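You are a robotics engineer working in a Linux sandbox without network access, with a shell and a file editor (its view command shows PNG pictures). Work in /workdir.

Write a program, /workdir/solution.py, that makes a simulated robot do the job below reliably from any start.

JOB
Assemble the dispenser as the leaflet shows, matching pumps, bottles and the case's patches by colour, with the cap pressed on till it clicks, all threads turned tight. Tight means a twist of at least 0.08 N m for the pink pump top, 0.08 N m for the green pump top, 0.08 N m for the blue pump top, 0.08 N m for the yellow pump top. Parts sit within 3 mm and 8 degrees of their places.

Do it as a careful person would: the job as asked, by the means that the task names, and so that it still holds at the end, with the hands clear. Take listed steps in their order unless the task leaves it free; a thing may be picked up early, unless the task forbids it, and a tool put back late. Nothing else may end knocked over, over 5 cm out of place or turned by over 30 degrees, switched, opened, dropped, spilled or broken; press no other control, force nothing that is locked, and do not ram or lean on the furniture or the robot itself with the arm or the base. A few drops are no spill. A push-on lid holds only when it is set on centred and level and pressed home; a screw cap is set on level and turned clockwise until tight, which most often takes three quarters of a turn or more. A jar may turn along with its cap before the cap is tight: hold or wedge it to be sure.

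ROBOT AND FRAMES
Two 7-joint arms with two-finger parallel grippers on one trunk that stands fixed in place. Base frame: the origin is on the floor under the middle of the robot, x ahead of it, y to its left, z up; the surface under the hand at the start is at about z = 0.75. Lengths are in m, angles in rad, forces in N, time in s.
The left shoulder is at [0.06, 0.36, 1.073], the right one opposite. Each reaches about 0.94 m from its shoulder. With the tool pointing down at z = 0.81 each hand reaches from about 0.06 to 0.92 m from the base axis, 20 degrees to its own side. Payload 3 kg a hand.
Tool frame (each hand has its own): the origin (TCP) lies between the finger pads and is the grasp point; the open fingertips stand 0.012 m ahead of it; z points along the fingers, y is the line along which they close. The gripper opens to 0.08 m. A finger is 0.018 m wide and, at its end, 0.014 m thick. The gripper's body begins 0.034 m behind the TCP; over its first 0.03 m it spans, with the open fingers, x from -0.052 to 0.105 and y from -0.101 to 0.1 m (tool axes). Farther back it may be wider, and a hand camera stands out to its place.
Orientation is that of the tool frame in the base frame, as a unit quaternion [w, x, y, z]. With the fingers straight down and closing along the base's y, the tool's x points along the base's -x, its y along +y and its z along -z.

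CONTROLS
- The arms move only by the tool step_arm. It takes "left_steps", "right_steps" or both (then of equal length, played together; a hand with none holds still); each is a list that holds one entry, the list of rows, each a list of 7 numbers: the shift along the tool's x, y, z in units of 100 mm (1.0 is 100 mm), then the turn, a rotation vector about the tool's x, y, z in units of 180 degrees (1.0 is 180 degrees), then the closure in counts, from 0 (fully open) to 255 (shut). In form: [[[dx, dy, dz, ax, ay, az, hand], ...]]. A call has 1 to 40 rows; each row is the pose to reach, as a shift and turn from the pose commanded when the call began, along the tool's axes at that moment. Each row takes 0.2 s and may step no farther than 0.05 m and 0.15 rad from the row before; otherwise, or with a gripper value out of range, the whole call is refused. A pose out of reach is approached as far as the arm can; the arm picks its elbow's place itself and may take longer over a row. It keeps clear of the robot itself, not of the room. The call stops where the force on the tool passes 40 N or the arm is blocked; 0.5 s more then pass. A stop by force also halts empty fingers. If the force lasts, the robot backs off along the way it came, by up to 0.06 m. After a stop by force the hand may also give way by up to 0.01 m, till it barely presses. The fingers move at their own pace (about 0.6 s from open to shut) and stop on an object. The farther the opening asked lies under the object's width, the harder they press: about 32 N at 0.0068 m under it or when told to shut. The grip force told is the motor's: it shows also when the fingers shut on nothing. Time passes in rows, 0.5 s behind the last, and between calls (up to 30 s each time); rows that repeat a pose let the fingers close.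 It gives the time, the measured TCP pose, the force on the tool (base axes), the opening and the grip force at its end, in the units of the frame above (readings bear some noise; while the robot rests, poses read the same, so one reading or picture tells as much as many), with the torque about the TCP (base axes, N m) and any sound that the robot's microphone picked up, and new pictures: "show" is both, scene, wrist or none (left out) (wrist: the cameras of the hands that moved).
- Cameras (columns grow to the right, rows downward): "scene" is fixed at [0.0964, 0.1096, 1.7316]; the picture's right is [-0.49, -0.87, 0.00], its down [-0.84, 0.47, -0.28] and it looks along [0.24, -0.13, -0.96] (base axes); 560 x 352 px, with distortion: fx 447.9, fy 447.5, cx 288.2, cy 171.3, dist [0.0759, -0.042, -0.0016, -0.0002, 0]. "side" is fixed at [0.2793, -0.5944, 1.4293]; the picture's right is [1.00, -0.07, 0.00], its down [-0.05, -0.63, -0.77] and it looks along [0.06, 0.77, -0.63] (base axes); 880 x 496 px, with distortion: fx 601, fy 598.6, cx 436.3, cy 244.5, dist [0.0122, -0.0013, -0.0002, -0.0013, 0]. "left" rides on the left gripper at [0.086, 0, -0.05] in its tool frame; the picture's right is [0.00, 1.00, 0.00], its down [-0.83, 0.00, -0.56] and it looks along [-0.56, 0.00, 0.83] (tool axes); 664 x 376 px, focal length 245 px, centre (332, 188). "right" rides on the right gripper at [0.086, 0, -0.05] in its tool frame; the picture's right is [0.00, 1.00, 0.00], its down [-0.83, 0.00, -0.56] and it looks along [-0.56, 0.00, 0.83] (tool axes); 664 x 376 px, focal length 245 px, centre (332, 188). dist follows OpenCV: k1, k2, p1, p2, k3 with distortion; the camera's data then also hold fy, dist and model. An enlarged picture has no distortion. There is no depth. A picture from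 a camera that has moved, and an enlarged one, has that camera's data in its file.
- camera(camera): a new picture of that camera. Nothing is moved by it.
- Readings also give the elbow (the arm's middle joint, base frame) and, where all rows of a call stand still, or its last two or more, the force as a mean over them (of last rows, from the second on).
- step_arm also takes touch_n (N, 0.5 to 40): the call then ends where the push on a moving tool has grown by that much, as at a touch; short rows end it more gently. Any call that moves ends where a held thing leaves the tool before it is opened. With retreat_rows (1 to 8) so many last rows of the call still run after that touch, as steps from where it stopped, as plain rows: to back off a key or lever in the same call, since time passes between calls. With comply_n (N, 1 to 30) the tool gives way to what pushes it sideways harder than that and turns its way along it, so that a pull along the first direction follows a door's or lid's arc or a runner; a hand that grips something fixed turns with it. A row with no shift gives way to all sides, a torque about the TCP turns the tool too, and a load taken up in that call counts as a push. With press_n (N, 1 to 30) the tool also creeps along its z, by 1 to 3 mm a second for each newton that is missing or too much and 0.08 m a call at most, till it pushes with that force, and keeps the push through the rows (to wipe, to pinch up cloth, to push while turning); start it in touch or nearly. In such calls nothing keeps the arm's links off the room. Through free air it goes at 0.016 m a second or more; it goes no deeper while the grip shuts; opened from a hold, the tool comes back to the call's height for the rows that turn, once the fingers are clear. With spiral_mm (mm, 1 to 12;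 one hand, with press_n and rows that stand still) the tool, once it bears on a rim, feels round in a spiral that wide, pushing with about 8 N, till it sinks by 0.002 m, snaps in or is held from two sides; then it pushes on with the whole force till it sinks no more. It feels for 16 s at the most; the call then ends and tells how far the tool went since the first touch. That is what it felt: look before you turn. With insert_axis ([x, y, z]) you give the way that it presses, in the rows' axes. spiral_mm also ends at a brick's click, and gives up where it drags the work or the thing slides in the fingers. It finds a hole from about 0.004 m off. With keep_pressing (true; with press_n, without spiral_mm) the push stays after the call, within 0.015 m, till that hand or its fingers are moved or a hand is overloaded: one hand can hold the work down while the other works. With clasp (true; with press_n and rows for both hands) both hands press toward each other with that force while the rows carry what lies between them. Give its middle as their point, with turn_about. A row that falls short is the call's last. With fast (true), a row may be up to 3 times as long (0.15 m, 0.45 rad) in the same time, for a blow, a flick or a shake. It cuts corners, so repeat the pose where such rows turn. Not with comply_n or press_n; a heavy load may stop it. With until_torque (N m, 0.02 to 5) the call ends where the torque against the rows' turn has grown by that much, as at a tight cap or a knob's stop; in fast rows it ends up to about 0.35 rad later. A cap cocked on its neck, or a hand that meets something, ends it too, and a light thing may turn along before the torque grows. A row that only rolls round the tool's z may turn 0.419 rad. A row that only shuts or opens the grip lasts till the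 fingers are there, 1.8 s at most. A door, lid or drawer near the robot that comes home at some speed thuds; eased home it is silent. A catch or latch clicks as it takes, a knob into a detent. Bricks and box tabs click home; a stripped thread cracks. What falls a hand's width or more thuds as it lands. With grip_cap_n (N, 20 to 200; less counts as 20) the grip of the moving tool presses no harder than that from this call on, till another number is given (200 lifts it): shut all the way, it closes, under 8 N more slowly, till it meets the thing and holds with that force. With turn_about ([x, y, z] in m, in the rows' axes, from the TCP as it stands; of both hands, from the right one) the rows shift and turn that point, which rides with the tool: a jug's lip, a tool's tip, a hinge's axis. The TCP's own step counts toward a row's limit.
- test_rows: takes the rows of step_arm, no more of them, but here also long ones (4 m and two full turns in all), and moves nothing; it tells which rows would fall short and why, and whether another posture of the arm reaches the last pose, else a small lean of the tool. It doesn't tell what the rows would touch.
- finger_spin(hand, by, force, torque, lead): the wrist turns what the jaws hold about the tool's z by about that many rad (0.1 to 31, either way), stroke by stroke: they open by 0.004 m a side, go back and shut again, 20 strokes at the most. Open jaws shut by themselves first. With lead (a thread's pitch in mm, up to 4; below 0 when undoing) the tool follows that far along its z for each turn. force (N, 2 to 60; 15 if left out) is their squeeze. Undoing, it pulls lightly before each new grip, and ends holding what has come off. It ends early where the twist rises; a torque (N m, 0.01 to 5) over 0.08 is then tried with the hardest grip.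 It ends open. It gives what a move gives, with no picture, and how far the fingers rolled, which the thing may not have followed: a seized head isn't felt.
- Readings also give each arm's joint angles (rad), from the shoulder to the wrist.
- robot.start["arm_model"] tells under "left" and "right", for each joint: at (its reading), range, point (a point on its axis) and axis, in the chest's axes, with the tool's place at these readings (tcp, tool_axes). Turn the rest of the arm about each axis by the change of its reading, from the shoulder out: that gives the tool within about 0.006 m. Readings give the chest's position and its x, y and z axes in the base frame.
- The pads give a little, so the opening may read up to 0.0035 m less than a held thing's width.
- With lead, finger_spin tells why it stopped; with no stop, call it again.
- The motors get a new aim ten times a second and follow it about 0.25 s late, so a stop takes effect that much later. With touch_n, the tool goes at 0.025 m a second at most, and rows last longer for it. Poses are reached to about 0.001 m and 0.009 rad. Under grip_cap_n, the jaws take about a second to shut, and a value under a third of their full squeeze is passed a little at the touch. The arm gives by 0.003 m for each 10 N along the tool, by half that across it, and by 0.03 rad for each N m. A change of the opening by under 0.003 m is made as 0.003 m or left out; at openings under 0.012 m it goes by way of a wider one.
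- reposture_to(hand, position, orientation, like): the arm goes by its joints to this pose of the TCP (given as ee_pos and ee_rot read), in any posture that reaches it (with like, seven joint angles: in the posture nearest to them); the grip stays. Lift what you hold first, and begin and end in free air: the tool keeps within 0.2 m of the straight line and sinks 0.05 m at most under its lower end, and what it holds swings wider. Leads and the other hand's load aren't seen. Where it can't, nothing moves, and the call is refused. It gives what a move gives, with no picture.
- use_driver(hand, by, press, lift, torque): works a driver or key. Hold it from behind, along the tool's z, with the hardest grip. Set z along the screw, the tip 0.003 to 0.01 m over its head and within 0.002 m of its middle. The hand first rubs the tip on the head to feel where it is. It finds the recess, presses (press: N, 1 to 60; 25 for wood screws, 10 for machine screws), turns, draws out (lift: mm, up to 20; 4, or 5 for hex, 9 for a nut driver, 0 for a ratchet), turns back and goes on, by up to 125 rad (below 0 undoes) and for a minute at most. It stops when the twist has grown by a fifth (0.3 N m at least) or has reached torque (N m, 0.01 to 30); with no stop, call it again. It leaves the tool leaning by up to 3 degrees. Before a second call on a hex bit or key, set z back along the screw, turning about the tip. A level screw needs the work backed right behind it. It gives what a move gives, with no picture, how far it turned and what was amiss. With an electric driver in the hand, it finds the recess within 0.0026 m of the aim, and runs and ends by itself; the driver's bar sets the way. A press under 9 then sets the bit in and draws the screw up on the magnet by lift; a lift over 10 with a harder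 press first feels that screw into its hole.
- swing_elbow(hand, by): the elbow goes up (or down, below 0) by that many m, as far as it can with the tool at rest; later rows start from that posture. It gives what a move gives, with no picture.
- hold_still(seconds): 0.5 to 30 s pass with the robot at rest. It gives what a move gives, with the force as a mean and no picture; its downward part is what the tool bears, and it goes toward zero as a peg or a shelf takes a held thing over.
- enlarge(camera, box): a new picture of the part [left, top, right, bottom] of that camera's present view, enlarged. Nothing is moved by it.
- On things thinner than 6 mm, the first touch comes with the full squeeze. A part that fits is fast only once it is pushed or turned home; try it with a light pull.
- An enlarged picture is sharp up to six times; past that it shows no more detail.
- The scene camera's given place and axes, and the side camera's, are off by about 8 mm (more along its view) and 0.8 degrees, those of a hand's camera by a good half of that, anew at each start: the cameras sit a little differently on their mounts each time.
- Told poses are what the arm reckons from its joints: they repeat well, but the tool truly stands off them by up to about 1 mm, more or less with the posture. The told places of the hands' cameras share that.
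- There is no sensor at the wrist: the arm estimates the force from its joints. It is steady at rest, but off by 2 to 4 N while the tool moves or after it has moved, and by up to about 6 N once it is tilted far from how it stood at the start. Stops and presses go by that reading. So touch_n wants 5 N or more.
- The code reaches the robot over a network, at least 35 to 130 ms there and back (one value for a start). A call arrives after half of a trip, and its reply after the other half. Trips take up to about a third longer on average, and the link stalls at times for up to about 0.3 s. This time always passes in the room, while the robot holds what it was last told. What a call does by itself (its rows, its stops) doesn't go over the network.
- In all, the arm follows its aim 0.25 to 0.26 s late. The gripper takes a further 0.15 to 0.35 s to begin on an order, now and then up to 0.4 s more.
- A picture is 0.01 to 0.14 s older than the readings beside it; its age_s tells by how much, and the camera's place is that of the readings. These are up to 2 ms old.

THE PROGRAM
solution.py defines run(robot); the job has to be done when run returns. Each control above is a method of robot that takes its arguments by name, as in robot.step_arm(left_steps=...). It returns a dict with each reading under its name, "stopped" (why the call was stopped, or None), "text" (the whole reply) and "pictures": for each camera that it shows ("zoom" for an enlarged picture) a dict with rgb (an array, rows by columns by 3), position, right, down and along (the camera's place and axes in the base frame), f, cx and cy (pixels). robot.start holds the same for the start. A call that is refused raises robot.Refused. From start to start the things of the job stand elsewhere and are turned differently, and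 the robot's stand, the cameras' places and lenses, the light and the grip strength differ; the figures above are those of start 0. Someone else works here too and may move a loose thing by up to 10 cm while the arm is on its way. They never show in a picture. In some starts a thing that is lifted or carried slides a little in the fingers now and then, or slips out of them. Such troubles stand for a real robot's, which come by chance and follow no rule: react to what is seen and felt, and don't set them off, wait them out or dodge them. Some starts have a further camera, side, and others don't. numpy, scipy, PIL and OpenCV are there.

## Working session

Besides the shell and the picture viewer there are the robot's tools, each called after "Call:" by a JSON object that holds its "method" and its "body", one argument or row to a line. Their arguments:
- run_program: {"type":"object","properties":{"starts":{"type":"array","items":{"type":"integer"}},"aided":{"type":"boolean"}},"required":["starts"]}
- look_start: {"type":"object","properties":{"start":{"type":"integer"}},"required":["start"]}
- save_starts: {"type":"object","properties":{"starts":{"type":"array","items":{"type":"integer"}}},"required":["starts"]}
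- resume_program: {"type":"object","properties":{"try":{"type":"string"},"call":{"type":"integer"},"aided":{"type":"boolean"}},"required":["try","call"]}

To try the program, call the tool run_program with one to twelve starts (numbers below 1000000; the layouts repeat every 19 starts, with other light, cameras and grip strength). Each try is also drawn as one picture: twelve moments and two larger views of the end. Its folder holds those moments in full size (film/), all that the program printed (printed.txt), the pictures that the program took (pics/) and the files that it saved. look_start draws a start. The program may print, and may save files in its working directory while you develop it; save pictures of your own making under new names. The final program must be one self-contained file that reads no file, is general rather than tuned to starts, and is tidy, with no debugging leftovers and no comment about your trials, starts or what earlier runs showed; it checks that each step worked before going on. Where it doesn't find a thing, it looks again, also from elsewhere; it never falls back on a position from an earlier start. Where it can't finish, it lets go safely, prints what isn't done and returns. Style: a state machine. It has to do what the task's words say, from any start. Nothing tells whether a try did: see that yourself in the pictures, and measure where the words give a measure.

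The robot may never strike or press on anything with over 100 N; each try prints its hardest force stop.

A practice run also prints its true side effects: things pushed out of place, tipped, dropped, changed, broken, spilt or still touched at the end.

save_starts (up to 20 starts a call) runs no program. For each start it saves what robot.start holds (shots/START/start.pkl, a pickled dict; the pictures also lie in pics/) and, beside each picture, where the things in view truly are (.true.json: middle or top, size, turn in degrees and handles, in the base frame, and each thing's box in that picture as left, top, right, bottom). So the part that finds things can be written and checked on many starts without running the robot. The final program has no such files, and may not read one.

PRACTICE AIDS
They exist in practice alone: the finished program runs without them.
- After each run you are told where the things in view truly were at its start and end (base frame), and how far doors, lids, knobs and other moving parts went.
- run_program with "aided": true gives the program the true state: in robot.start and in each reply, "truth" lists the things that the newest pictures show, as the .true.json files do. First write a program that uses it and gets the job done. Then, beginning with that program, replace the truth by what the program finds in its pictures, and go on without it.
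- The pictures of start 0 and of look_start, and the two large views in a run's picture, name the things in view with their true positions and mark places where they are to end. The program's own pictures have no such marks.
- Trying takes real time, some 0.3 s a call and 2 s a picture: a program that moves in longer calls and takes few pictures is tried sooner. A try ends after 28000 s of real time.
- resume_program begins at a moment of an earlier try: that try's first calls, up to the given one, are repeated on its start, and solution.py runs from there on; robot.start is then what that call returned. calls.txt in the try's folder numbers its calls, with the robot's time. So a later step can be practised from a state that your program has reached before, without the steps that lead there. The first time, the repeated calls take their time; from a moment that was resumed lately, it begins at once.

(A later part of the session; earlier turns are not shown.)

Call:
{"method": "run_program", "body": {
  "starts": [210,211,212,213,215,217,219,220,221,227,194,232],
  "aided": true
}}

```text
start 210: the program ran to its end; ended at 900 s after 428 calls; force stops 0; side effects: none; picture: runs/024_start210/film.png
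truly, at the start (base frame, m): dispenser case middle [0.464, -0.026, 0.78], turned -87.0 degrees; pink travel bottle middle [0.512, 0.146, 0.806], turned 127.0 degrees; green travel bottle middle [0.472, 0.368, 0.762], turned 2.0 degrees; blue travel bottle middle [0.509, 0.076, 0.806], turned -152.0 degrees; yellow travel bottle middle [0.48, 0.207, 0.806], turned -90.0 degrees; pink pump top middle [0.489, -0.173, 0.819], turned -92.0 degrees; green pump top middle [0.486, -0.281, 0.819], turned -92.0 degrees; blue pump top middle [0.491, -0.119, 0.819], turned -92.0 degrees; yellow pump top middle [0.488, -0.227, 0.819], turned -92.0 degrees; dispenser cap middle [0.367, 0.214, 0.796], turned 76.0 degrees; pump rack middle [0.489, -0.2, 0.794], turned -92.0 degrees; dispenser leaflet middle [0.659, -0.109, 0.883], turned -90.0 degrees; bottle board middle [0.44, 0.18, 0.763], turned -90.0 degrees; crumpled tissue middle [0.722, 0.319, 0.757], its own corners [[0.655, 0.332, 0.76], [0.708, 0.255, 0.758], [0.788, 0.299, 0.756], [0.753, 0.386, 0.755]], 74% lying open; hand soap pump middle [0.826, -0.186, 0.937], slid to -0.0 (shut 0.0, open 0.013); hair tie middle [0.785, 0.415, 0.752]
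truly, at the end (base frame, m): dispenser case middle [0.463, -0.026, 0.78], turned -86.0 degrees; pink travel bottle middle [0.449, -0.013, 0.797], turned 4.0 degrees; green travel bottle middle [0.451, -0.039, 0.797], turned 94.0 degrees; blue travel bottle middle [0.477, -0.038, 0.797], turned -176.0 degrees; yellow travel bottle middle [0.476, -0.011, 0.797], turned -86.0 degrees; pink pump top middle [0.449, -0.013, 0.813], turned -89.0 degrees; green pump top middle [0.451, -0.039, 0.813], turned -90.0 degrees; blue pump top middle [0.477, -0.038, 0.813], turned -85.0 degrees; yellow pump top middle [0.475, -0.011, 0.813], turned -92.0 degrees; dispenser cap middle [0.463, -0.026, 0.835], turned 94.0 degrees; dispenser leaflet middle [0.659, -0.109, 0.883], turned -90.0 degrees; pump rack middle [0.489, -0.2, 0.794], turned -92.0 degrees; bottle board middle [0.44, 0.18, 0.763], turned -90.0 degrees; right desk drawer middle [0.49, -0.003, 0.649], slid to 0.0 (shut 0.0, open 0.35); hand soap pump middle [0.826, -0.186, 0.937], slid to -0.0 (shut 0.0, open 0.013); pointed cap middle [0.826, -0.065, 0.841], turned -90.0 degrees
truly, parts that move: hand soap pump slides from 0 (shut) to 13 (open) mm: -0 at the start, -0 to -0 on the way, -0 at the end; right desk drawer slides from 0 (shut) to 350 (open) mm: 0 at the start, 0 to 0 on the way, 0 at the end
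[252]       HEARD thud call 252
[252] Setback (move the green bottle): the left arm was stopped: stopped in row 19 (left hand): the held thing left the tool; the commanded pose is now the 
[285] Setback (move the green bottle): the left arm was stopped: stopped in row 5 (left hand): the held thing left the tool; the commanded pose is now the m
[424]       HEARD snap call 424
[428] The dispenser is assembled.
[428] END calls 428 t=900 r=2109

start 211: the program ran to its end; ended at 827 s after 408 calls; force stops 0; side effects: none; picture: runs/024_start211/film.png
truly, at the start (base frame, m): dispenser case middle [0.436, 0.008, 0.78], turned -63.0 degrees; pink travel bottle middle [0.41, 0.154, 0.806], turned -98.0 degrees; green travel bottle middle [0.511, 0.255, 0.762], turned 176.0 degrees; blue travel bottle middle [0.372, 0.085, 0.806], turned -153.0 degrees; yellow travel bottle middle [0.417, 0.207, 0.806], turned -98.0 degrees; pink pump top middle [0.406, -0.152, 0.819], turned -84.0 degrees; green pump top middle [0.417, -0.26, 0.819], turned -84.0 degrees; blue pump top middle [0.401, -0.099, 0.819], turned -84.0 degrees; yellow pump top middle [0.412, -0.206, 0.819], turned -84.0 degrees; dispenser cap middle [0.313, 0.164, 0.796], turned 8.0 degrees; hand soap pump middle [0.776, -0.186, 0.937], slid to -0.0 (shut 0.0, open 0.013); hand soap bottle collar middle [0.784, -0.193, 0.836], turned -132.0 degrees; dispenser leaflet middle [0.6, 0.022, 0.883], turned -89.0 degrees; hand soap bottle middle [0.784, -0.193, 0.828], turned -132.0 degrees; bottle board middle [0.374, 0.186, 0.763], turned -98.0 degrees; pump rack middle [0.409, -0.179, 0.794], turned -84.0 degrees
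truly, at the end (base frame, m): dispenser case middle [0.437, 0.01, 0.78], turned -61.0 degrees; pink travel bottle middle [0.42, 0.015, 0.797], turned -150.0 degrees; green travel bottle middle [0.432, -0.007, 0.797], turned 30.0 degrees; blue travel bottle middle [0.454, 0.006, 0.797], turned 29.0 degrees; yellow travel bottle middle [0.442, 0.028, 0.797], turned -60.0 degrees; pink pump top middle [0.419, 0.015, 0.813], turned -64.0 degrees; green pump top middle [0.432, -0.007, 0.813], turned -59.0 degrees; blue pump top middle [0.454, 0.006, 0.813], turned -63.0 degrees; yellow pump top middle [0.442, 0.028, 0.813], turned -63.0 degrees; dispenser cap middle [0.437, 0.01, 0.835], turned 29.0 degrees; dispenser leaflet middle [0.6, 0.022, 0.883], turned -89.0 degrees; pump rack middle [0.409, -0.179, 0.794], turned -84.0 degrees; bottle board middle [0.374, 0.186, 0.763], turned -99.0 degrees; right desk drawer middle [0.44, -0.003, 0.649], slid to 0.0 (shut 0.0, open 0.35); hand soap pump middle [0.776, -0.186, 0.937], slid to -0.0 (shut 0.0, open 0.013); hand soap bottle collar middle [0.784, -0.193, 0.836], turned -132.0 degrees
truly, parts that move: hand soap pump slides from 0 (shut) to 13 (open) mm: -0 at the start, -0 to -0 on the way, -0 at the end; right desk drawer slides from 0 (shut) to 350 (open) mm: 0 at the start, 0 to 0 on the way, 0 at the end; left desk drawer slides from 0 (shut) to 350 (open) mm: 0 at the start, 0 to 0 on the way, 0 at the end
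[260] Setback (move the green bottle): the left arm was stopped: stopped in row 5 (left hand): the held thing left the tool; the commanded pose is now the m
[404]       HEARD snap call 404
[408] The dispenser is assembled.
[408] END calls 408 t=827 r=2021

start 212: the program ran to its end; ended at 738 s after 360 calls; force stops 0; side effects: none; picture: runs/024_start212/film.png
truly, at the start (base frame, m): dispenser case middle [0.489, -0.058, 0.78], turned -107.0 degrees; pink travel bottle middle [0.495, 0.086, 0.806], turned -89.0 degrees; green travel bottle middle [0.426, 0.285, 0.762], turned 135.0 degrees; blue travel bottle middle [0.496, 0.032, 0.806], turned -89.0 degrees; yellow travel bottle middle [0.494, 0.14, 0.806], turned -89.0 degrees; pink pump top middle [0.436, -0.207, 0.819], turned -87.0 degrees; green pump top middle [0.441, -0.315, 0.819], turned -87.0 degrees; blue pump top middle [0.434, -0.153, 0.819], turned -87.0 degrees; yellow pump top middle [0.439, -0.261, 0.819], turned -87.0 degrees; dispenser cap middle [0.404, 0.085, 0.796], turned -13.0 degrees; hand soap pump middle [0.826, -0.236, 0.937], slid to -0.0 (shut 0.0, open 0.013); hand soap bottle collar middle [0.834, -0.243, 0.836], turned -132.0 degrees; pump rack middle [0.438, -0.234, 0.794], turned -87.0 degrees; dispenser leaflet middle [0.654, -0.062, 0.883], turned -91.0 degrees; hand soap bottle middle [0.834, -0.243, 0.828], turned -132.0 degrees; cooling lotion bottle middle [0.833, -0.15, 0.788], turned -82.0 degrees
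truly, at the end (base frame, m): dispenser case middle [0.489, -0.059, 0.78], turned -105.0 degrees; pink travel bottle middle [0.48, -0.043, 0.797], turned -15.0 degrees; green travel bottle middle [0.473, -0.067, 0.797], turned -15.0 degrees; blue travel bottle middle [0.498, -0.075, 0.797], turned -15.0 degrees; yellow travel bottle middle [0.505, -0.049, 0.797], turned -15.0 degrees; pink pump top middle [0.48, -0.043, 0.813], turned -108.0 degrees; green pump top middle [0.473, -0.067, 0.813], turned -106.0 degrees; blue pump top middle [0.498, -0.074, 0.813], turned -109.0 degrees; yellow pump top middle [0.505, -0.049, 0.813], turned -109.0 degrees; dispenser cap middle [0.489, -0.059, 0.835], turned -15.0 degrees; dispenser leaflet middle [0.654, -0.062, 0.883], turned -91.0 degrees; pump rack middle [0.438, -0.234, 0.794], turned -87.0 degrees; bottle board middle [0.452, 0.114, 0.763], turned -92.0 degrees; right desk drawer middle [0.49, -0.053, 0.649], slid to 0.0 (shut 0.0, open 0.35); hand soap pump middle [0.826, -0.236, 0.937], slid to -0.0 (shut 0.0, open 0.013); hand soap bottle collar middle [0.834, -0.243, 0.836], turned -132.0 degrees
truly, parts that move: hand soap pump slides from 0 (shut) to 13 (open) mm: -0 at the start, -0 to -0 on the way, -0 at the end; right desk drawer slides from 0 (shut) to 350 (open) mm: 0 at the start, 0 to 0 on the way, 0 at the end; left desk drawer slides from 0 (shut) to 350 (open) mm: 0 at the start, 0 to 0 on the way, 0 at the end
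[204] Setback (move the green bottle): the left arm was stopped: stopped in row 3 (left hand): the held thing left the tool; the commanded pose is now the m
[356]       HEARD snap call 356
[360] The dispenser is assembled.
[360] END calls 360 t=738 r=1941

start 213: the program did not end by itself; ended at 29 s after 24 calls; force stops 0; side effects: none; picture: runs/024_start213/film.png
truly, at the start (base frame, m): dispenser case middle [0.415, -0.06, 0.78], turned -78.0 degrees; pink travel bottle middle [0.393, 0.115, 0.806], turned 49.0 degrees; green travel bottle middle [0.436, 0.221, 0.762], turned -150.0 degrees; blue travel bottle middle [0.376, 0.047, 0.806], turned -77.0 degrees; yellow travel bottle middle [0.352, 0.152, 0.806], turned -77.0 degrees; pink pump top middle [0.372, -0.21, 0.819], turned -82.0 degrees; green pump top middle [0.386, -0.317, 0.819], turned -82.0 degrees; blue pump top middle [0.365, -0.157, 0.819], turned -82.0 degrees; yellow pump top middle [0.379, -0.264, 0.819], turned -82.0 degrees; dispenser cap middle [0.259, 0.064, 0.796], turned 156.0 degrees; hand soap pump middle [0.726, -0.236, 0.937], slid to -0.0 (shut 0.0, open 0.013); hand soap bottle collar middle [0.734, -0.243, 0.836], turned -132.0 degrees; dispenser leaflet middle [0.565, -0.06, 0.883], turned -90.0 degrees; leather pouch middle [0.753, 0.048, 0.789]; clear sprayer hood middle [0.795, -0.065, 0.844], turned -80.0 degrees; sprayer button middle [0.795, -0.065, 0.845], slid to -0.0 (shut 0.0, open 0.004)
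truly, at the end (base frame, m): dispenser case middle [0.415, -0.06, 0.78], turned -78.0 degrees; pink travel bottle middle [0.393, 0.115, 0.806], turned 49.0 degrees; green travel bottle middle [0.436, 0.221, 0.762], turned -150.0 degrees; blue travel bottle middle [0.376, 0.047, 0.806], turned -77.0 degrees; yellow travel bottle middle [0.352, 0.152, 0.806], turned -77.0 degrees; pink pump top middle [0.372, -0.21, 0.819], turned -82.0 degrees; green pump top middle [0.386, -0.317, 0.819], turned -82.0 degrees; blue pump top middle [0.365, -0.157, 0.819], turned -82.0 degrees; yellow pump top middle [0.379, -0.264, 0.819], turned -82.0 degrees; dispenser cap middle [0.259, 0.064, 0.796], turned 156.0 degrees; bottle board middle [0.319, 0.117, 0.763], turned -77.0 degrees; crumpled tissue middle [0.622, 0.269, 0.757], its own corners [[0.555, 0.282, 0.76], [0.608, 0.205, 0.758], [0.688, 0.249, 0.756], [0.653, 0.336, 0.755]], 74% lying open; dispenser leaflet middle [0.565, -0.06, 0.883], turned -90.0 degrees
truly, parts that move: hand soap pump slides from 0 (shut) to 13 (open) mm: -0 at the start, -0 to -0 on the way, -0 at the end; sprayer button slides from 0 (shut) to 4 (open) mm: -0 at the start, -0 to -0 on the way, -0 at the end; right desk drawer slides from 0 (shut) to 350 (open) mm: 0 at the start, 0 to 0 on the way, 0 at the end

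start 215: the program ran to its end; ended at 684 s after 320 calls; force stops 0; side effects: none; picture: runs/024_start215/film.png
truly, at the start (base frame, m): dispenser case middle [0.73, 0.0, 0.78], turned -116.0 degrees; pink travel bottle middle [0.723, 0.153, 0.806], turned -85.0 degrees; green travel bottle middle [0.668, 0.356, 0.762], turned 149.0 degrees; blue travel bottle middle [0.728, 0.099, 0.806], turned -85.0 degrees; yellow travel bottle middle [0.718, 0.207, 0.806], turned -85.0 degrees; pink pump top middle [0.716, -0.162, 0.819], turned -96.0 degrees; green pump top middle [0.705, -0.27, 0.819], turned -96.0 degrees; blue pump top middle [0.721, -0.109, 0.819], turned -96.0 degrees; yellow pump top middle [0.71, -0.216, 0.819], turned -96.0 degrees; dispenser cap middle [0.66, 0.138, 0.796], turned 114.0 degrees; bottle board middle [0.681, 0.176, 0.763], turned -85.0 degrees; pump rack middle [0.713, -0.189, 0.794], turned -96.0 degrees
truly, at the end (base frame, m): dispenser case middle [0.734, -0.002, 0.78], turned -114.0 degrees; pink travel bottle middle [0.728, 0.015, 0.797], turned -24.0 degrees; green travel bottle middle [0.718, -0.009, 0.797], turned -24.0 degrees; blue travel bottle middle [0.741, -0.019, 0.797], turned 66.0 degrees; yellow travel bottle middle [0.752, 0.005, 0.797], turned 156.0 degrees; pink pump top middle [0.728, 0.016, 0.813], turned -119.0 degrees; green pump top middle [0.717, -0.009, 0.813], turned -111.0 degrees; blue pump top middle [0.74, -0.019, 0.813], turned -118.0 degrees; yellow pump top middle [0.751, 0.005, 0.813], turned -113.0 degrees; dispenser cap middle [0.734, -0.002, 0.835], turned 66.0 degrees; dispenser leaflet middle [0.912, 0.0, 0.883], turned -90.0 degrees; pump rack middle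 [0.713, -0.189, 0.794], turned -96.0 degrees; bottle board middle [0.674, 0.178, 0.763], turned -89.0 degrees; right desk drawer middle [0.74, -0.003, 0.649], slid to 0.0 (shut 0.0, open 0.35); hand soap pump middle [1.076, -0.186, 0.937], slid to -0.0 (shut 0.0, open 0.013); hand soap bottle collar middle [1.084, -0.193, 0.836], turned -132.0 degrees
truly, parts that move: right desk drawer slides from 0 (shut) to 350 (open) mm: 0 at the start, 0 to 0 on the way, 0 at the end; left desk drawer slides from 0 (shut) to 350 (open) mm: 0 at the start, 0 to 0 on the way, 0 at the end; hand soap pump slides from 0 (shut) to 13 (open) mm: -0 at the start, -0 to -0 on the way, -0 at the end
[241] Setback (move the green pump): the green pump is not where it was put
[316]       HEARD snap call 316
[320] The dispenser is assembled.
[320] END calls 320 t=684 r=1831

start 217: the program ran to its end; ended at 601 s after 308 calls; force stops 0; side effects: none; picture: runs/024_start217/film.png
truly, at the start (base frame, m): dispenser case middle [0.5, 0.042, 0.78], turned -103.0 degrees; pink travel bottle middle [0.474, 0.186, 0.806], turned -97.0 degrees; green travel bottle middle [0.471, 0.387, 0.762], turned 10.0 degrees; blue travel bottle middle [0.467, 0.132, 0.806], turned -97.0 degrees; yellow travel bottle middle [0.481, 0.239, 0.806], turned -97.0 degrees; pink pump top middle [0.425, -0.122, 0.819], turned -84.0 degrees; green pump top middle [0.436, -0.23, 0.819], turned -84.0 degrees; blue pump top middle [0.42, -0.068, 0.819], turned -84.0 degrees; yellow pump top middle [0.431, -0.176, 0.819], turned -84.0 degrees; dispenser cap middle [0.384, 0.3, 0.796], turned 48.0 degrees; hand soap pump middle [0.826, -0.136, 0.937], slid to -0.0 (shut 0.0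, open 0.013); hand soap bottle collar middle [0.834, -0.143, 0.836], turned -132.0 degrees; hand soap bottle middle [0.834, -0.143, 0.828], turned -132.0 degrees; dispenser leaflet middle [0.654, 0.062, 0.883], turned -90.0 degrees; round cap middle [0.833, -0.05, 0.829], turned -82.0 degrees; pump rack middle [0.428, -0.149, 0.794], turned -84.0 degrees
truly, at the end (base frame, m): dispenser case middle [0.502, 0.04, 0.78], turned -103.0 degrees; pink travel bottle middle [0.493, 0.056, 0.797], turned -103.0 degrees; green travel bottle middle [0.486, 0.031, 0.797], turned 167.0 degrees; blue travel bottle middle [0.512, 0.025, 0.797], turned -103.0 degrees; yellow travel bottle middle [0.518, 0.05, 0.797], turned -103.0 degrees; pink pump top middle [0.492, 0.057, 0.813], turned -106.0 degrees; green pump top middle [0.486, 0.031, 0.813], turned -102.0 degrees; blue pump top middle [0.511, 0.025, 0.813], turned -107.0 degrees; yellow pump top middle [0.518, 0.051, 0.813], turned -104.0 degrees; dispenser cap middle [0.502, 0.04, 0.835], turned 77.0 degrees; dispenser leaflet middle [0.654, 0.062, 0.883], turned -90.0 degrees; pump rack middle [0.426, -0.148, 0.794], turned -84.0 degrees; bottle board middle [0.436, 0.217, 0.763], turned -97.0 degrees; right desk drawer middle [0.49, 0.047, 0.649], slid to 0.0 (shut 0.0, open 0.35); hand soap pump middle [0.826, -0.136, 0.937], slid to -0.0 (shut 0.0, open 0.013); hand soap bottle collar middle [0.834, -0.143, 0.836], turned -132.0 degrees
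truly, parts that move: hand soap pump slides from 0 (shut) to 13 (open) mm: -0 at the start, -0 to -0 on the way, -0 at the end; right desk drawer slides from 0 (shut) to 350 (open) mm: 0 at the start, 0 to 0 on the way, 0 at the end; left desk drawer slides from 0 (shut) to 350 (open) mm: 0 at the start, 0 to 0 on the way, 0 at the end
[303]       HEARD snap call 303
[308] The dispenser is assembled.
[308] END calls 308 t=601 r=1728

start 219: the program ran to its end; ended at 764 s after 388 calls; force stops 0; side effects: none; picture: runs/024_start219/film.png
truly, at the start (base frame, m): dispenser case middle [0.402, -0.04, 0.78], turned -110.0 degrees; pink travel bottle middle [0.381, 0.124, 0.806], turned -82.0 degrees; green travel bottle middle [0.457, 0.271, 0.762], turned 126.0 degrees; blue travel bottle middle [0.389, 0.071, 0.806], turned -82.0 degrees; yellow travel bottle middle [0.373, 0.178, 0.806], turned -82.0 degrees; pink pump top middle [0.376, -0.211, 0.819], turned -87.0 degrees; green pump top middle [0.38, -0.319, 0.819], turned -87.0 degrees; blue pump top middle [0.373, -0.157, 0.819], turned -87.0 degrees; yellow pump top middle [0.378, -0.265, 0.819], turned -87.0 degrees; dispenser cap middle [0.273, 0.073, 0.796], turned 98.0 degrees; hand soap pump middle [0.726, -0.236, 0.937], slid to -0.0 (shut 0.0, open 0.013); crumpled tissue middle [0.622, 0.269, 0.757], its own corners [[0.555, 0.282, 0.76], [0.608, 0.205, 0.758], [0.688, 0.249, 0.756], [0.653, 0.336, 0.755]], 74% lying open; hand soap bottle collar middle [0.734, -0.243, 0.836], turned -132.0 degrees; USB plug middle [0.766, 0.196, 0.758], turned 82.0 degrees; pump rack middle [0.377, -0.238, 0.794], turned -87.0 degrees; dispenser leaflet middle [0.556, -0.042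, 0.883], turned -91.0 degrees
truly, at the end (base frame, m): dispenser case middle [0.397, -0.041, 0.78], turned -114.0 degrees; pink travel bottle middle [0.39, -0.024, 0.797], turned -24.0 degrees; green travel bottle middle [0.379, -0.048, 0.797], turned 156.0 degrees; blue travel bottle middle [0.403, -0.059, 0.797], turned -25.0 degrees; yellow travel bottle middle [0.414, -0.035, 0.797], turned -25.0 degrees; pink pump top middle [0.39, -0.024, 0.813], turned -114.0 degrees; green pump top middle [0.379, -0.048, 0.813], turned -112.0 degrees; blue pump top middle [0.403, -0.059, 0.813], turned -114.0 degrees; yellow pump top middle [0.413, -0.035, 0.813], turned -117.0 degrees; dispenser cap middle [0.397, -0.041, 0.835], turned 65.0 degrees; dispenser leaflet middle [0.556, -0.042, 0.883], turned -91.0 degrees; pump rack middle [0.377, -0.238, 0.794], turned -87.0 degrees; bottle board middle [0.337, 0.145, 0.763], turned -82.0 degrees; right desk drawer middle [0.39, -0.053, 0.649], slid to 0.0 (shut 0.0, open 0.35); hand soap pump middle [0.726, -0.236, 0.937], slid to -0.0 (shut 0.0, open 0.013); round cap middle [0.733, -0.15, 0.829], turned -82.0 degrees
truly, parts that move: hand soap pump slides from 0 (shut) to 13 (open) mm: -0 at the start, -0 to -0 on the way, -0 at the end; sprayer button slides from 0 (shut) to 4 (open) mm: -0 at the start, -0 to -0 on the way, -0 at the end; right desk drawer slides from 0 (shut) to 350 (open) mm: 0 at the start, 0 to 0 on the way, 0 at the end; left desk drawer slides from 0 (shut) to 350 (open) mm: 0 at the start, 0 to 0 on the way, 0 at the end
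[384]       HEARD snap call 384
[388] The dispenser is assembled.
[388] END calls 388 t=764 r=2029

start 220: the program did not end by itself; ended at 28 s after 24 calls; force stops 0; side effects: none; picture: runs/024_start220/film.png
truly, at the start (base frame, m): dispenser case middle [0.399, -0.116, 0.78], turned -88.0 degrees; pink travel bottle middle [0.365, 0.026, 0.806], turned -91.0 degrees; green travel bottle middle [0.469, 0.147, 0.762], turned -4.0 degrees; blue travel bottle middle [0.364, -0.028, 0.806], turned -91.0 degrees; yellow travel bottle middle [0.366, 0.08, 0.806], turned -91.0 degrees; pink pump top middle [0.356, -0.259, 0.819], turned -93.0 degrees; green pump top middle [0.352, -0.367, 0.819], turned -93.0 degrees; blue pump top middle [0.359, -0.205, 0.819], turned -93.0 degrees; yellow pump top middle [0.354, -0.313, 0.819], turned -93.0 degrees; dispenser cap middle [0.273, 0.018, 0.796], turned 134.0 degrees; hand soap pump middle [0.726, -0.286, 0.937], slid to -0.0 (shut 0.0, open 0.013); dispenser leaflet middle [0.565, -0.11, 0.883], turned -90.0 degrees; hand soap bottle collar middle [0.734, -0.293, 0.836], turned -132.0 degrees; clear sprayer hood middle [0.795, -0.115, 0.844], turned -80.0 degrees; sprayer button middle [0.795, -0.115, 0.845], slid to -0.0 (shut 0.0, open 0.004); pointed cap middle [0.727, -0.165, 0.841], turned -90.0 degrees
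truly, at the end (base frame, m): dispenser case middle [0.399, -0.116, 0.78], turned -88.0 degrees; pink travel bottle middle [0.365, 0.026, 0.806], turned -91.0 degrees; green travel bottle middle [0.469, 0.147, 0.762], turned -4.0 degrees; blue travel bottle middle [0.364, -0.028, 0.806], turned -91.0 degrees; yellow travel bottle middle [0.366, 0.08, 0.806], turned -91.0 degrees; pink pump top middle [0.356, -0.259, 0.819], turned -93.0 degrees; green pump top middle [0.352, -0.367, 0.819], turned -93.0 degrees; blue pump top middle [0.359, -0.205, 0.819], turned -93.0 degrees; yellow pump top middle [0.354, -0.313, 0.819], turned -93.0 degrees; dispenser cap middle [0.273, 0.018, 0.796], turned 134.0 degrees; bottle board middle [0.325, 0.053, 0.763], turned -91.0 degrees; crumpled tissue middle [0.622, 0.219, 0.757], its own corners [[0.555, 0.232, 0.76], [0.608, 0.155, 0.758], [0.688, 0.199, 0.756], [0.653, 0.286, 0.755]], 74% lying open; dispenser leaflet middle [0.565, -0.11, 0.883], turned -90.0 degrees
truly, parts that move: hand soap pump slides from 0 (shut) to 13 (open) mm: -0 at the start, -0 to -0 on the way, -0 at the end; sprayer button slides from 0 (shut) to 4 (open) mm: -0 at the start, -0 to -0 on the way, -0 at the end; right desk drawer slides from 0 (shut) to 350 (open) mm: 0 at the start, 0 to 0 on the way, 0 at the end

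start 221: the program ran to its end; ended at 789 s after 462 calls; force stops 0; side effects: none; picture: runs/024_start221/film.png
truly, at the start (base frame, m): dispenser case middle [0.545, 0.078, 0.78], turned -90.0 degrees; pink travel bottle middle [0.517, 0.229, 0.806], turned -96.0 degrees; green travel bottle middle [0.602, 0.41, 0.762], turned -27.0 degrees; blue travel bottle middle [0.511, 0.175, 0.806], turned -96.0 degrees; yellow travel bottle middle [0.523, 0.282, 0.806], turned -96.0 degrees; pink pump top middle [0.493, -0.073, 0.819], turned -101.0 degrees; green pump top middle [0.473, -0.179, 0.819], turned -101.0 degrees; blue pump top middle [0.503, -0.019, 0.819], turned -101.0 degrees; yellow pump top middle [0.483, -0.126, 0.819], turned -101.0 degrees; dispenser cap middle [0.426, 0.372, 0.793], turned 146.0 degrees; dispenser leaflet middle [0.689, -0.006, 0.883], turned -91.0 degrees; hand soap pump middle [0.876, -0.086, 0.937], slid to -0.0 (shut 0.0, open 0.013); pump rack middle [0.489, -0.099, 0.794], turned -101.0 degrees; bottle board middle [0.48, 0.26, 0.763], turned -96.0 degrees; hand soap bottle collar middle [0.884, -0.093, 0.836], turned -132.0 degrees; hand soap bottle middle [0.884, -0.093, 0.828], turned -132.0 degrees
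truly, at the end (base frame, m): dispenser case middle [0.535, 0.084, 0.78], turned -90.0 degrees; pink travel bottle middle [0.522, 0.097, 0.797], turned -90.0 degrees; green travel bottle middle [0.522, 0.071, 0.797], turned -180.0 degrees; blue travel bottle middle [0.548, 0.071, 0.797], turned -90.0 degrees; yellow travel bottle middle [0.548, 0.098, 0.797], turned -90.0 degrees; pink pump top middle [0.522, 0.097, 0.813], turned -91.0 degrees; green pump top middle [0.522, 0.071, 0.813], turned -92.0 degrees; blue pump top middle [0.547, 0.071, 0.813], turned -91.0 degrees; yellow pump top middle [0.547, 0.098, 0.813], turned -91.0 degrees; dispenser cap middle [0.535, 0.084, 0.835], turned -180.0 degrees; dispenser leaflet middle [0.689, -0.006, 0.883], turned -91.0 degrees; pump rack middle [0.489, -0.099, 0.794], turned -101.0 degrees; bottle board middle [0.477, 0.261, 0.763], turned -98.0 degrees; right desk drawer middle [0.54, 0.097, 0.649], slid to 0.0 (shut 0.0, open 0.35); hand soap pump middle [0.876, -0.086, 0.937], slid to -0.0 (shut 0.0, open 0.013); round cap middle [0.883, 0.001, 0.829], turned -82.0 degrees
truly, parts that move: hand soap pump slides from 0 (shut) to 13 (open) mm: -0 at the start, -0 to -0 on the way, -0 at the end; right desk drawer slides from 0 (shut) to 350 (open) mm: 0 at the start, 0 to 0 on the way, 0 at the end; left desk drawer slides from 0 (shut) to 350 (open) mm: 0 at the start, 0 to 0 on the way, 0 at the end
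[458]       HEARD snap call 458
[462] The dispenser is assembled.
[462] END calls 462 t=789 r=1892

start 227: the program ran to its end; ended at 730 s after 336 calls; force stops 0; side effects: none; picture: runs/024_start227/film.png
truly, at the start (base frame, m): dispenser case middle [0.528, 0.118, 0.78], turned -93.0 degrees; pink travel bottle middle [0.523, 0.264, 0.806], turned -91.0 degrees; green travel bottle middle [0.526, 0.372, 0.806], turned -91.0 degrees; blue travel bottle middle [0.479, 0.125, 0.762], turned -15.0 degrees; yellow travel bottle middle [0.525, 0.318, 0.806], turned -91.0 degrees; pink pump top middle [0.507, -0.068, 0.819], turned -101.0 degrees; green pump top middle [0.487, -0.174, 0.819], turned -101.0 degrees; blue pump top middle [0.517, -0.015, 0.819], turned -101.0 degrees; yellow pump top middle [0.497, -0.121, 0.819], turned -101.0 degrees; dispenser cap middle [0.422, 0.22, 0.796], turned -124.0 degrees; pump rack middle [0.502, -0.095, 0.794], turned -101.0 degrees; bottle board middle [0.484, 0.292, 0.763], turned -91.0 degrees; dispenser leaflet middle [0.701, 0.098, 0.883], turned -93.0 degrees; right desk drawer middle [0.54, 0.097, 0.649], slid to 0.0 (shut 0.0, open 0.35)
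truly, at the end (base frame, m): dispenser case middle [0.527, 0.113, 0.78], turned -94.0 degrees; pink travel bottle middle [0.516, 0.127, 0.797], turned -94.0 degrees; green travel bottle middle [0.514, 0.101, 0.797], turned -94.0 degrees; blue travel bottle middle [0.54, 0.099, 0.797], turned 86.0 degrees; yellow travel bottle middle [0.541, 0.125, 0.797], turned -94.0 degrees; pink pump top middle [0.515, 0.127, 0.813], turned -95.0 degrees; green pump top middle [0.513, 0.101, 0.813], turned -94.0 degrees; blue pump top middle [0.539, 0.099, 0.813], turned -92.0 degrees; yellow pump top middle [0.541, 0.125, 0.813], turned -89.0 degrees; dispenser cap middle [0.527, 0.113, 0.835], turned -94.0 degrees; dispenser leaflet middle [0.701, 0.098, 0.883], turned -93.0 degrees; pump rack middle [0.502, -0.096, 0.794], turned -101.0 degrees; bottle board middle [0.484, 0.291, 0.763], turned -92.0 degrees; right desk drawer middle [0.54, 0.097, 0.649], slid to 0.0 (shut 0.0, open 0.35); pointed cap middle [0.877, 0.035, 0.841], turned -90.0 degrees; hand soap pump middle [0.876, -0.086, 0.937], slid to -0.0 (shut 0.0, open 0.013)
truly, parts that move: right desk drawer slides from 0 (shut) to 350 (open) mm: 0 at the start, 0 to 0 on the way, 0 at the end; hand soap pump slides from 0 (shut) to 13 (open) mm: -0 at the start, -0 to -0 on the way, -0 at the end; left desk drawer slides from 0 (shut) to 350 (open) mm: 0 at the start, 0 to 0 on the way, 0 at the end
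[331]       HEARD snap call 331
[336] The dispenser is assembled.
[336] END calls 336 t=730 r=1880

start 194: the program ran to its end; ended at 684 s after 344 calls; force stops 0; side effects: none; picture: runs/024_start194/film.png
truly, at the start (base frame, m): dispenser case middle [0.415, -0.06, 0.78], turned -78.0 degrees; pink travel bottle middle [0.393, 0.115, 0.806], turned 49.0 degrees; green travel bottle middle [0.436, 0.221, 0.762], turned -150.0 degrees; blue travel bottle middle [0.376, 0.047, 0.806], turned -77.0 degrees; yellow travel bottle middle [0.352, 0.152, 0.806], turned -77.0 degrees; pink pump top middle [0.372, -0.21, 0.819], turned -82.0 degrees; green pump top middle [0.386, -0.317, 0.819], turned -82.0 degrees; blue pump top middle [0.365, -0.157, 0.819], turned -82.0 degrees; yellow pump top middle [0.379, -0.264, 0.819], turned -82.0 degrees; dispenser cap middle [0.259, 0.064, 0.796], turned 156.0 degrees; hand soap pump middle [0.726, -0.236, 0.937], slid to -0.0 (shut 0.0, open 0.013); hand soap bottle collar middle [0.734, -0.243, 0.836], turned -132.0 degrees; crumpled tissue middle [0.622, 0.269, 0.757], its own corners [[0.555, 0.282, 0.76], [0.608, 0.205, 0.758], [0.688, 0.249, 0.756], [0.653, 0.336, 0.755]], 74% lying open; pump rack middle [0.376, -0.237, 0.794], turned -82.0 degrees; dispenser leaflet middle [0.565, -0.06, 0.883], turned -90.0 degrees; hand soap bottle middle [0.734, -0.243, 0.828], turned -132.0 degrees
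truly, at the end (base frame, m): dispenser case middle [0.417, -0.058, 0.78], turned -82.0 degrees; pink travel bottle middle [0.402, -0.047, 0.797], turned 8.0 degrees; green travel bottle middle [0.406, -0.072, 0.797], turned -172.0 degrees; blue travel bottle middle [0.431, -0.068, 0.797], turned -82.0 degrees; yellow travel bottle middle [0.428, -0.042, 0.797], turned -82.0 degrees; pink pump top middle [0.402, -0.047, 0.813], turned -83.0 degrees; green pump top middle [0.405, -0.072, 0.813], turned -83.0 degrees; blue pump top middle [0.431, -0.068, 0.813], turned -83.0 degrees; yellow pump top middle [0.427, -0.043, 0.813], turned -84.0 degrees; dispenser cap middle [0.417, -0.058, 0.835], turned -172.0 degrees; dispenser leaflet middle [0.565, -0.06, 0.883], turned -90.0 degrees; pump rack middle [0.376, -0.237, 0.794], turned -82.0 degrees; bottle board middle [0.318, 0.117, 0.763], turned -79.0 degrees; pointed cap middle [0.726, -0.115, 0.841], turned -90.0 degrees; hand soap pump middle [0.726, -0.236, 0.937], slid to -0.0 (shut 0.0, open 0.013); right desk drawer middle [0.39, -0.053, 0.649], slid to 0.0 (shut 0.0, open 0.35)
truly, parts that move: hand soap pump slides from 0 (shut) to 13 (open) mm: -0 at the start, -0 to -0 on the way, -0 at the end; sprayer button slides from 0 (shut) to 4 (open) mm: -0 at the start, -0 to -0 on the way, -0 at the end; right desk drawer slides from 0 (shut) to 350 (open) mm: 0 at the start, 0 to 0 on the way, 0 at the end; left desk drawer slides from 0 (shut) to 350 (open) mm: 0 at the start, 0 to 0 on the way, 0 at the end
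[340]       HEARD snap call 340
[344] The dispenser is assembled.
[344] END calls 344 t=684 r=1866

start 232: the program ran to its end; ended at 700 s after 350 calls; force stops 0; side effects: none; picture: runs/024_start232/film.png
truly, at the start (base frame, m): dispenser case middle [0.415, -0.06, 0.78], turned -78.0 degrees; pink travel bottle middle [0.393, 0.115, 0.806], turned 49.0 degrees; green travel bottle middle [0.436, 0.221, 0.762], turned -150.0 degrees; blue travel bottle middle [0.376, 0.047, 0.806], turned -77.0 degrees; yellow travel bottle middle [0.352, 0.152, 0.806], turned -77.0 degrees; pink pump top middle [0.372, -0.21, 0.819], turned -82.0 degrees; green pump top middle [0.386, -0.317, 0.819], turned -82.0 degrees; blue pump top middle [0.365, -0.157, 0.819], turned -82.0 degrees; yellow pump top middle [0.379, -0.264, 0.819], turned -82.0 degrees; dispenser cap middle [0.259, 0.064, 0.796], turned 156.0 degrees; hand soap pump middle [0.726, -0.236, 0.937], slid to -0.0 (shut 0.0, open 0.013); dispenser leaflet middle [0.565, -0.06, 0.883], turned -90.0 degrees; hand soap bottle collar middle [0.734, -0.243, 0.836], turned -132.0 degrees; crumpled tissue middle [0.622, 0.269, 0.757], its own corners [[0.555, 0.282, 0.76], [0.608, 0.205, 0.758], [0.688, 0.249, 0.756], [0.653, 0.336, 0.755]], 74% lying open; clear sprayer hood middle [0.795, -0.065, 0.844], turned -80.0 degrees; sprayer button middle [0.795, -0.065, 0.845], slid to -0.0 (shut 0.0, open 0.004)
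truly, at the end (base frame, m): dispenser case middle [0.411, -0.059, 0.78], turned -81.0 degrees; pink travel bottle middle [0.397, -0.048, 0.797], turned 8.0 degrees; green travel bottle middle [0.4, -0.074, 0.797], turned -171.0 degrees; blue travel bottle middle [0.426, -0.069, 0.797], turned -81.0 degrees; yellow travel bottle middle [0.423, -0.044, 0.797], turned -81.0 degrees; pink pump top middle [0.397, -0.048, 0.813], turned -83.0 degrees; green pump top middle [0.4, -0.074, 0.813], turned -80.0 degrees; blue pump top middle [0.426, -0.07, 0.813], turned -82.0 degrees; yellow pump top middle [0.422, -0.044, 0.813], turned -83.0 degrees; dispenser cap middle [0.411, -0.059, 0.835], turned -171.0 degrees; dispenser leaflet middle [0.565, -0.06, 0.883], turned -90.0 degrees; pump rack middle [0.376, -0.237, 0.794], turned -82.0 degrees; bottle board middle [0.319, 0.118, 0.763], turned -80.0 degrees; hand soap pump middle [0.726, -0.236, 0.937], slid to -0.0 (shut 0.0, open 0.013); right desk drawer middle [0.39, -0.053, 0.649], slid to 0.0 (shut 0.0, open 0.35); round cap middle [0.733, -0.15, 0.829], turned -82.0 degrees
truly, parts that move: hand soap pump slides from 0 (shut) to 13 (open) mm: -0 at the start, -0 to -0 on the way, -0 at the end; sprayer button slides from 0 (shut) to 4 (open) mm: -0 at the start, -0 to -0 on the way, -0 at the end; right desk drawer slides from 0 (shut) to 350 (open) mm: 0 at the start, 0 to 0 on the way, 0 at the end; left desk drawer slides from 0 (shut) to 350 (open) mm: 0 at the start, 0 to 0 on the way, 0 at the end
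[346]       HEARD snap call 346
[350] The dispenser is assembled.
[350] END calls 350 t=700 r=1902
```

```bash
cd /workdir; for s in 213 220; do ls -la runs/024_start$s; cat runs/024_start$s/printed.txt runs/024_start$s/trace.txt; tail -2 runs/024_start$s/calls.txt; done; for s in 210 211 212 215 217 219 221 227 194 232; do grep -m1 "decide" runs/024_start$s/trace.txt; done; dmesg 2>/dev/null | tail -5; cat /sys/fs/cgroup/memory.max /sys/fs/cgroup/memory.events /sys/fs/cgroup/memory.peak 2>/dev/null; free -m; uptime
```

```text
total 1416
drwxr-xr-x  4 agent agent    4096 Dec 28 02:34 .
drwxr-xr-x 97 agent agent    4096 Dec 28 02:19 ..
-rw-r--r--  1 agent agent     419 Jan  1  1970 calls.txt
drwxr-xr-x  2 agent agent    4096 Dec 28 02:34 film
-rw-r--r--  1 agent agent 1224811 Jan  1  1970 film.png
-rw-r--r--  1 agent agent   85487 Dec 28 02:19 log.pkl
drwxr-xr-x  2 agent agent    4096 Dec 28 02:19 pics
-rw-r--r--  1 agent agent       0 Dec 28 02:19 printed.txt
-rw-r--r--  1 agent agent  107619 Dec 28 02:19 solution.py
-rw-r--r--  1 agent agent     552 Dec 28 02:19 trace.txt
[0 t=0 r=0] prepare: look over the table
[2 t=5 r=3] survey: look over the table
    measure board q 0.74 moved [2.7 1.7 0. ] [0.3223 0.1165 0.75  ] y12 t0.0 ERR [ 3.3 -0.5  0. ] yaw -1 tilt 0
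    measure board q 0.30 moved [4.1 9.2 0. ] [ 0.3774 -0.2326  0.75  ] y-22 t0.0 ERR [  58.4 -349.6    0. ] yaw -35 tilt 0
    measure board q 0.40 moved [ 10.  -11.9   0. ] [0.3048 0.1939 0.75  ] y13 t0.0 ERR [-14.2  76.9   0. ] yaw -0 tilt 0
    measure board q 0.45 moved [4.2 2.  0. ] [0.3343 0.063  0.75  ] y12 t0.0 ERR [ 15.3 -54.    0. ] yaw -1 tilt 0
23 28.3 s camera
24 28.5 s enlarge
total 1308
drwxr-xr-x  4 agent agent    4096 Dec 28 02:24 .
drwxr-xr-x 97 agent agent    4096 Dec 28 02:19 ..
-rw-r--r--  1 agent agent     419 Jan  1  1970 calls.txt
drwxr-xr-x  2 agent agent    4096 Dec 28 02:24 film
-rw-r--r--  1 agent agent 1115821 Jan  1  1970 film.png
-rw-r--r--  1 agent agent   85988 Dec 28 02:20 log.pkl
drwxr-xr-x  2 agent agent    4096 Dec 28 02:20 pics
-rw-r--r--  1 agent agent       0 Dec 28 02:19 printed.txt
-rw-r--r--  1 agent agent  107619 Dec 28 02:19 solution.py
-rw-r--r--  1 agent agent     554 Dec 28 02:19 trace.txt
[0 t=0 r=0] prepare: look over the table
[2 t=5 r=3] survey: look over the table
    measure board q 0.70 moved [-1.6  1.9  0. ] [0.3274 0.0537 0.75  ] y-1 t0.0 ERR [2.4 0.7 0. ] yaw 0 tilt 0
    measure board q 0.46 moved [-8.9 -2.4  0. ] [ 0.3273 -0.2912  0.75  ] y-3 t0.0 ERR [   2.3 -344.2    0. ] yaw -2 tilt 0
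    measure board q 0.48 moved [-3.3 -0.8  0. ] [0.328  0.1083 0.75  ] y-1 t0.0 ERR [ 3.  55.3  0. ] yaw 0 tilt 0
    measure board q 0.34 moved [-6.   7.2  0. ] [ 0.3307 -0.2253  0.75  ] y-3 t0.0 ERR [   5.7 -278.3    0. ] yaw -2 tilt 0
23 28.2 s camera
24 28.4 s enlarge
[24 t=28 r=1132] decide: look over the table
[24 t=26 r=1131] decide: look over the table
[24 t=27 r=1135] decide: look over the table
[21 t=25 r=1053] decide: look over the table
[24 t=29 r=1117] decide: look over the table
[24 t=27 r=1138] decide: look over the table
[21 t=24 r=1015] decide: look over the table
[21 t=25 r=1007] decide: look over the table
[24 t=26 r=1116] decide: look over the table
[24 t=27 r=1112] decide: look over the table
               total        used        free      shared  buff/cache   available
Mem:            3984         356        3356          13         505        3628
Swap:              0           0           0
 02:55:19 up 17:30,  0 users,  load average: 0.08, 1.18, 5.05
```

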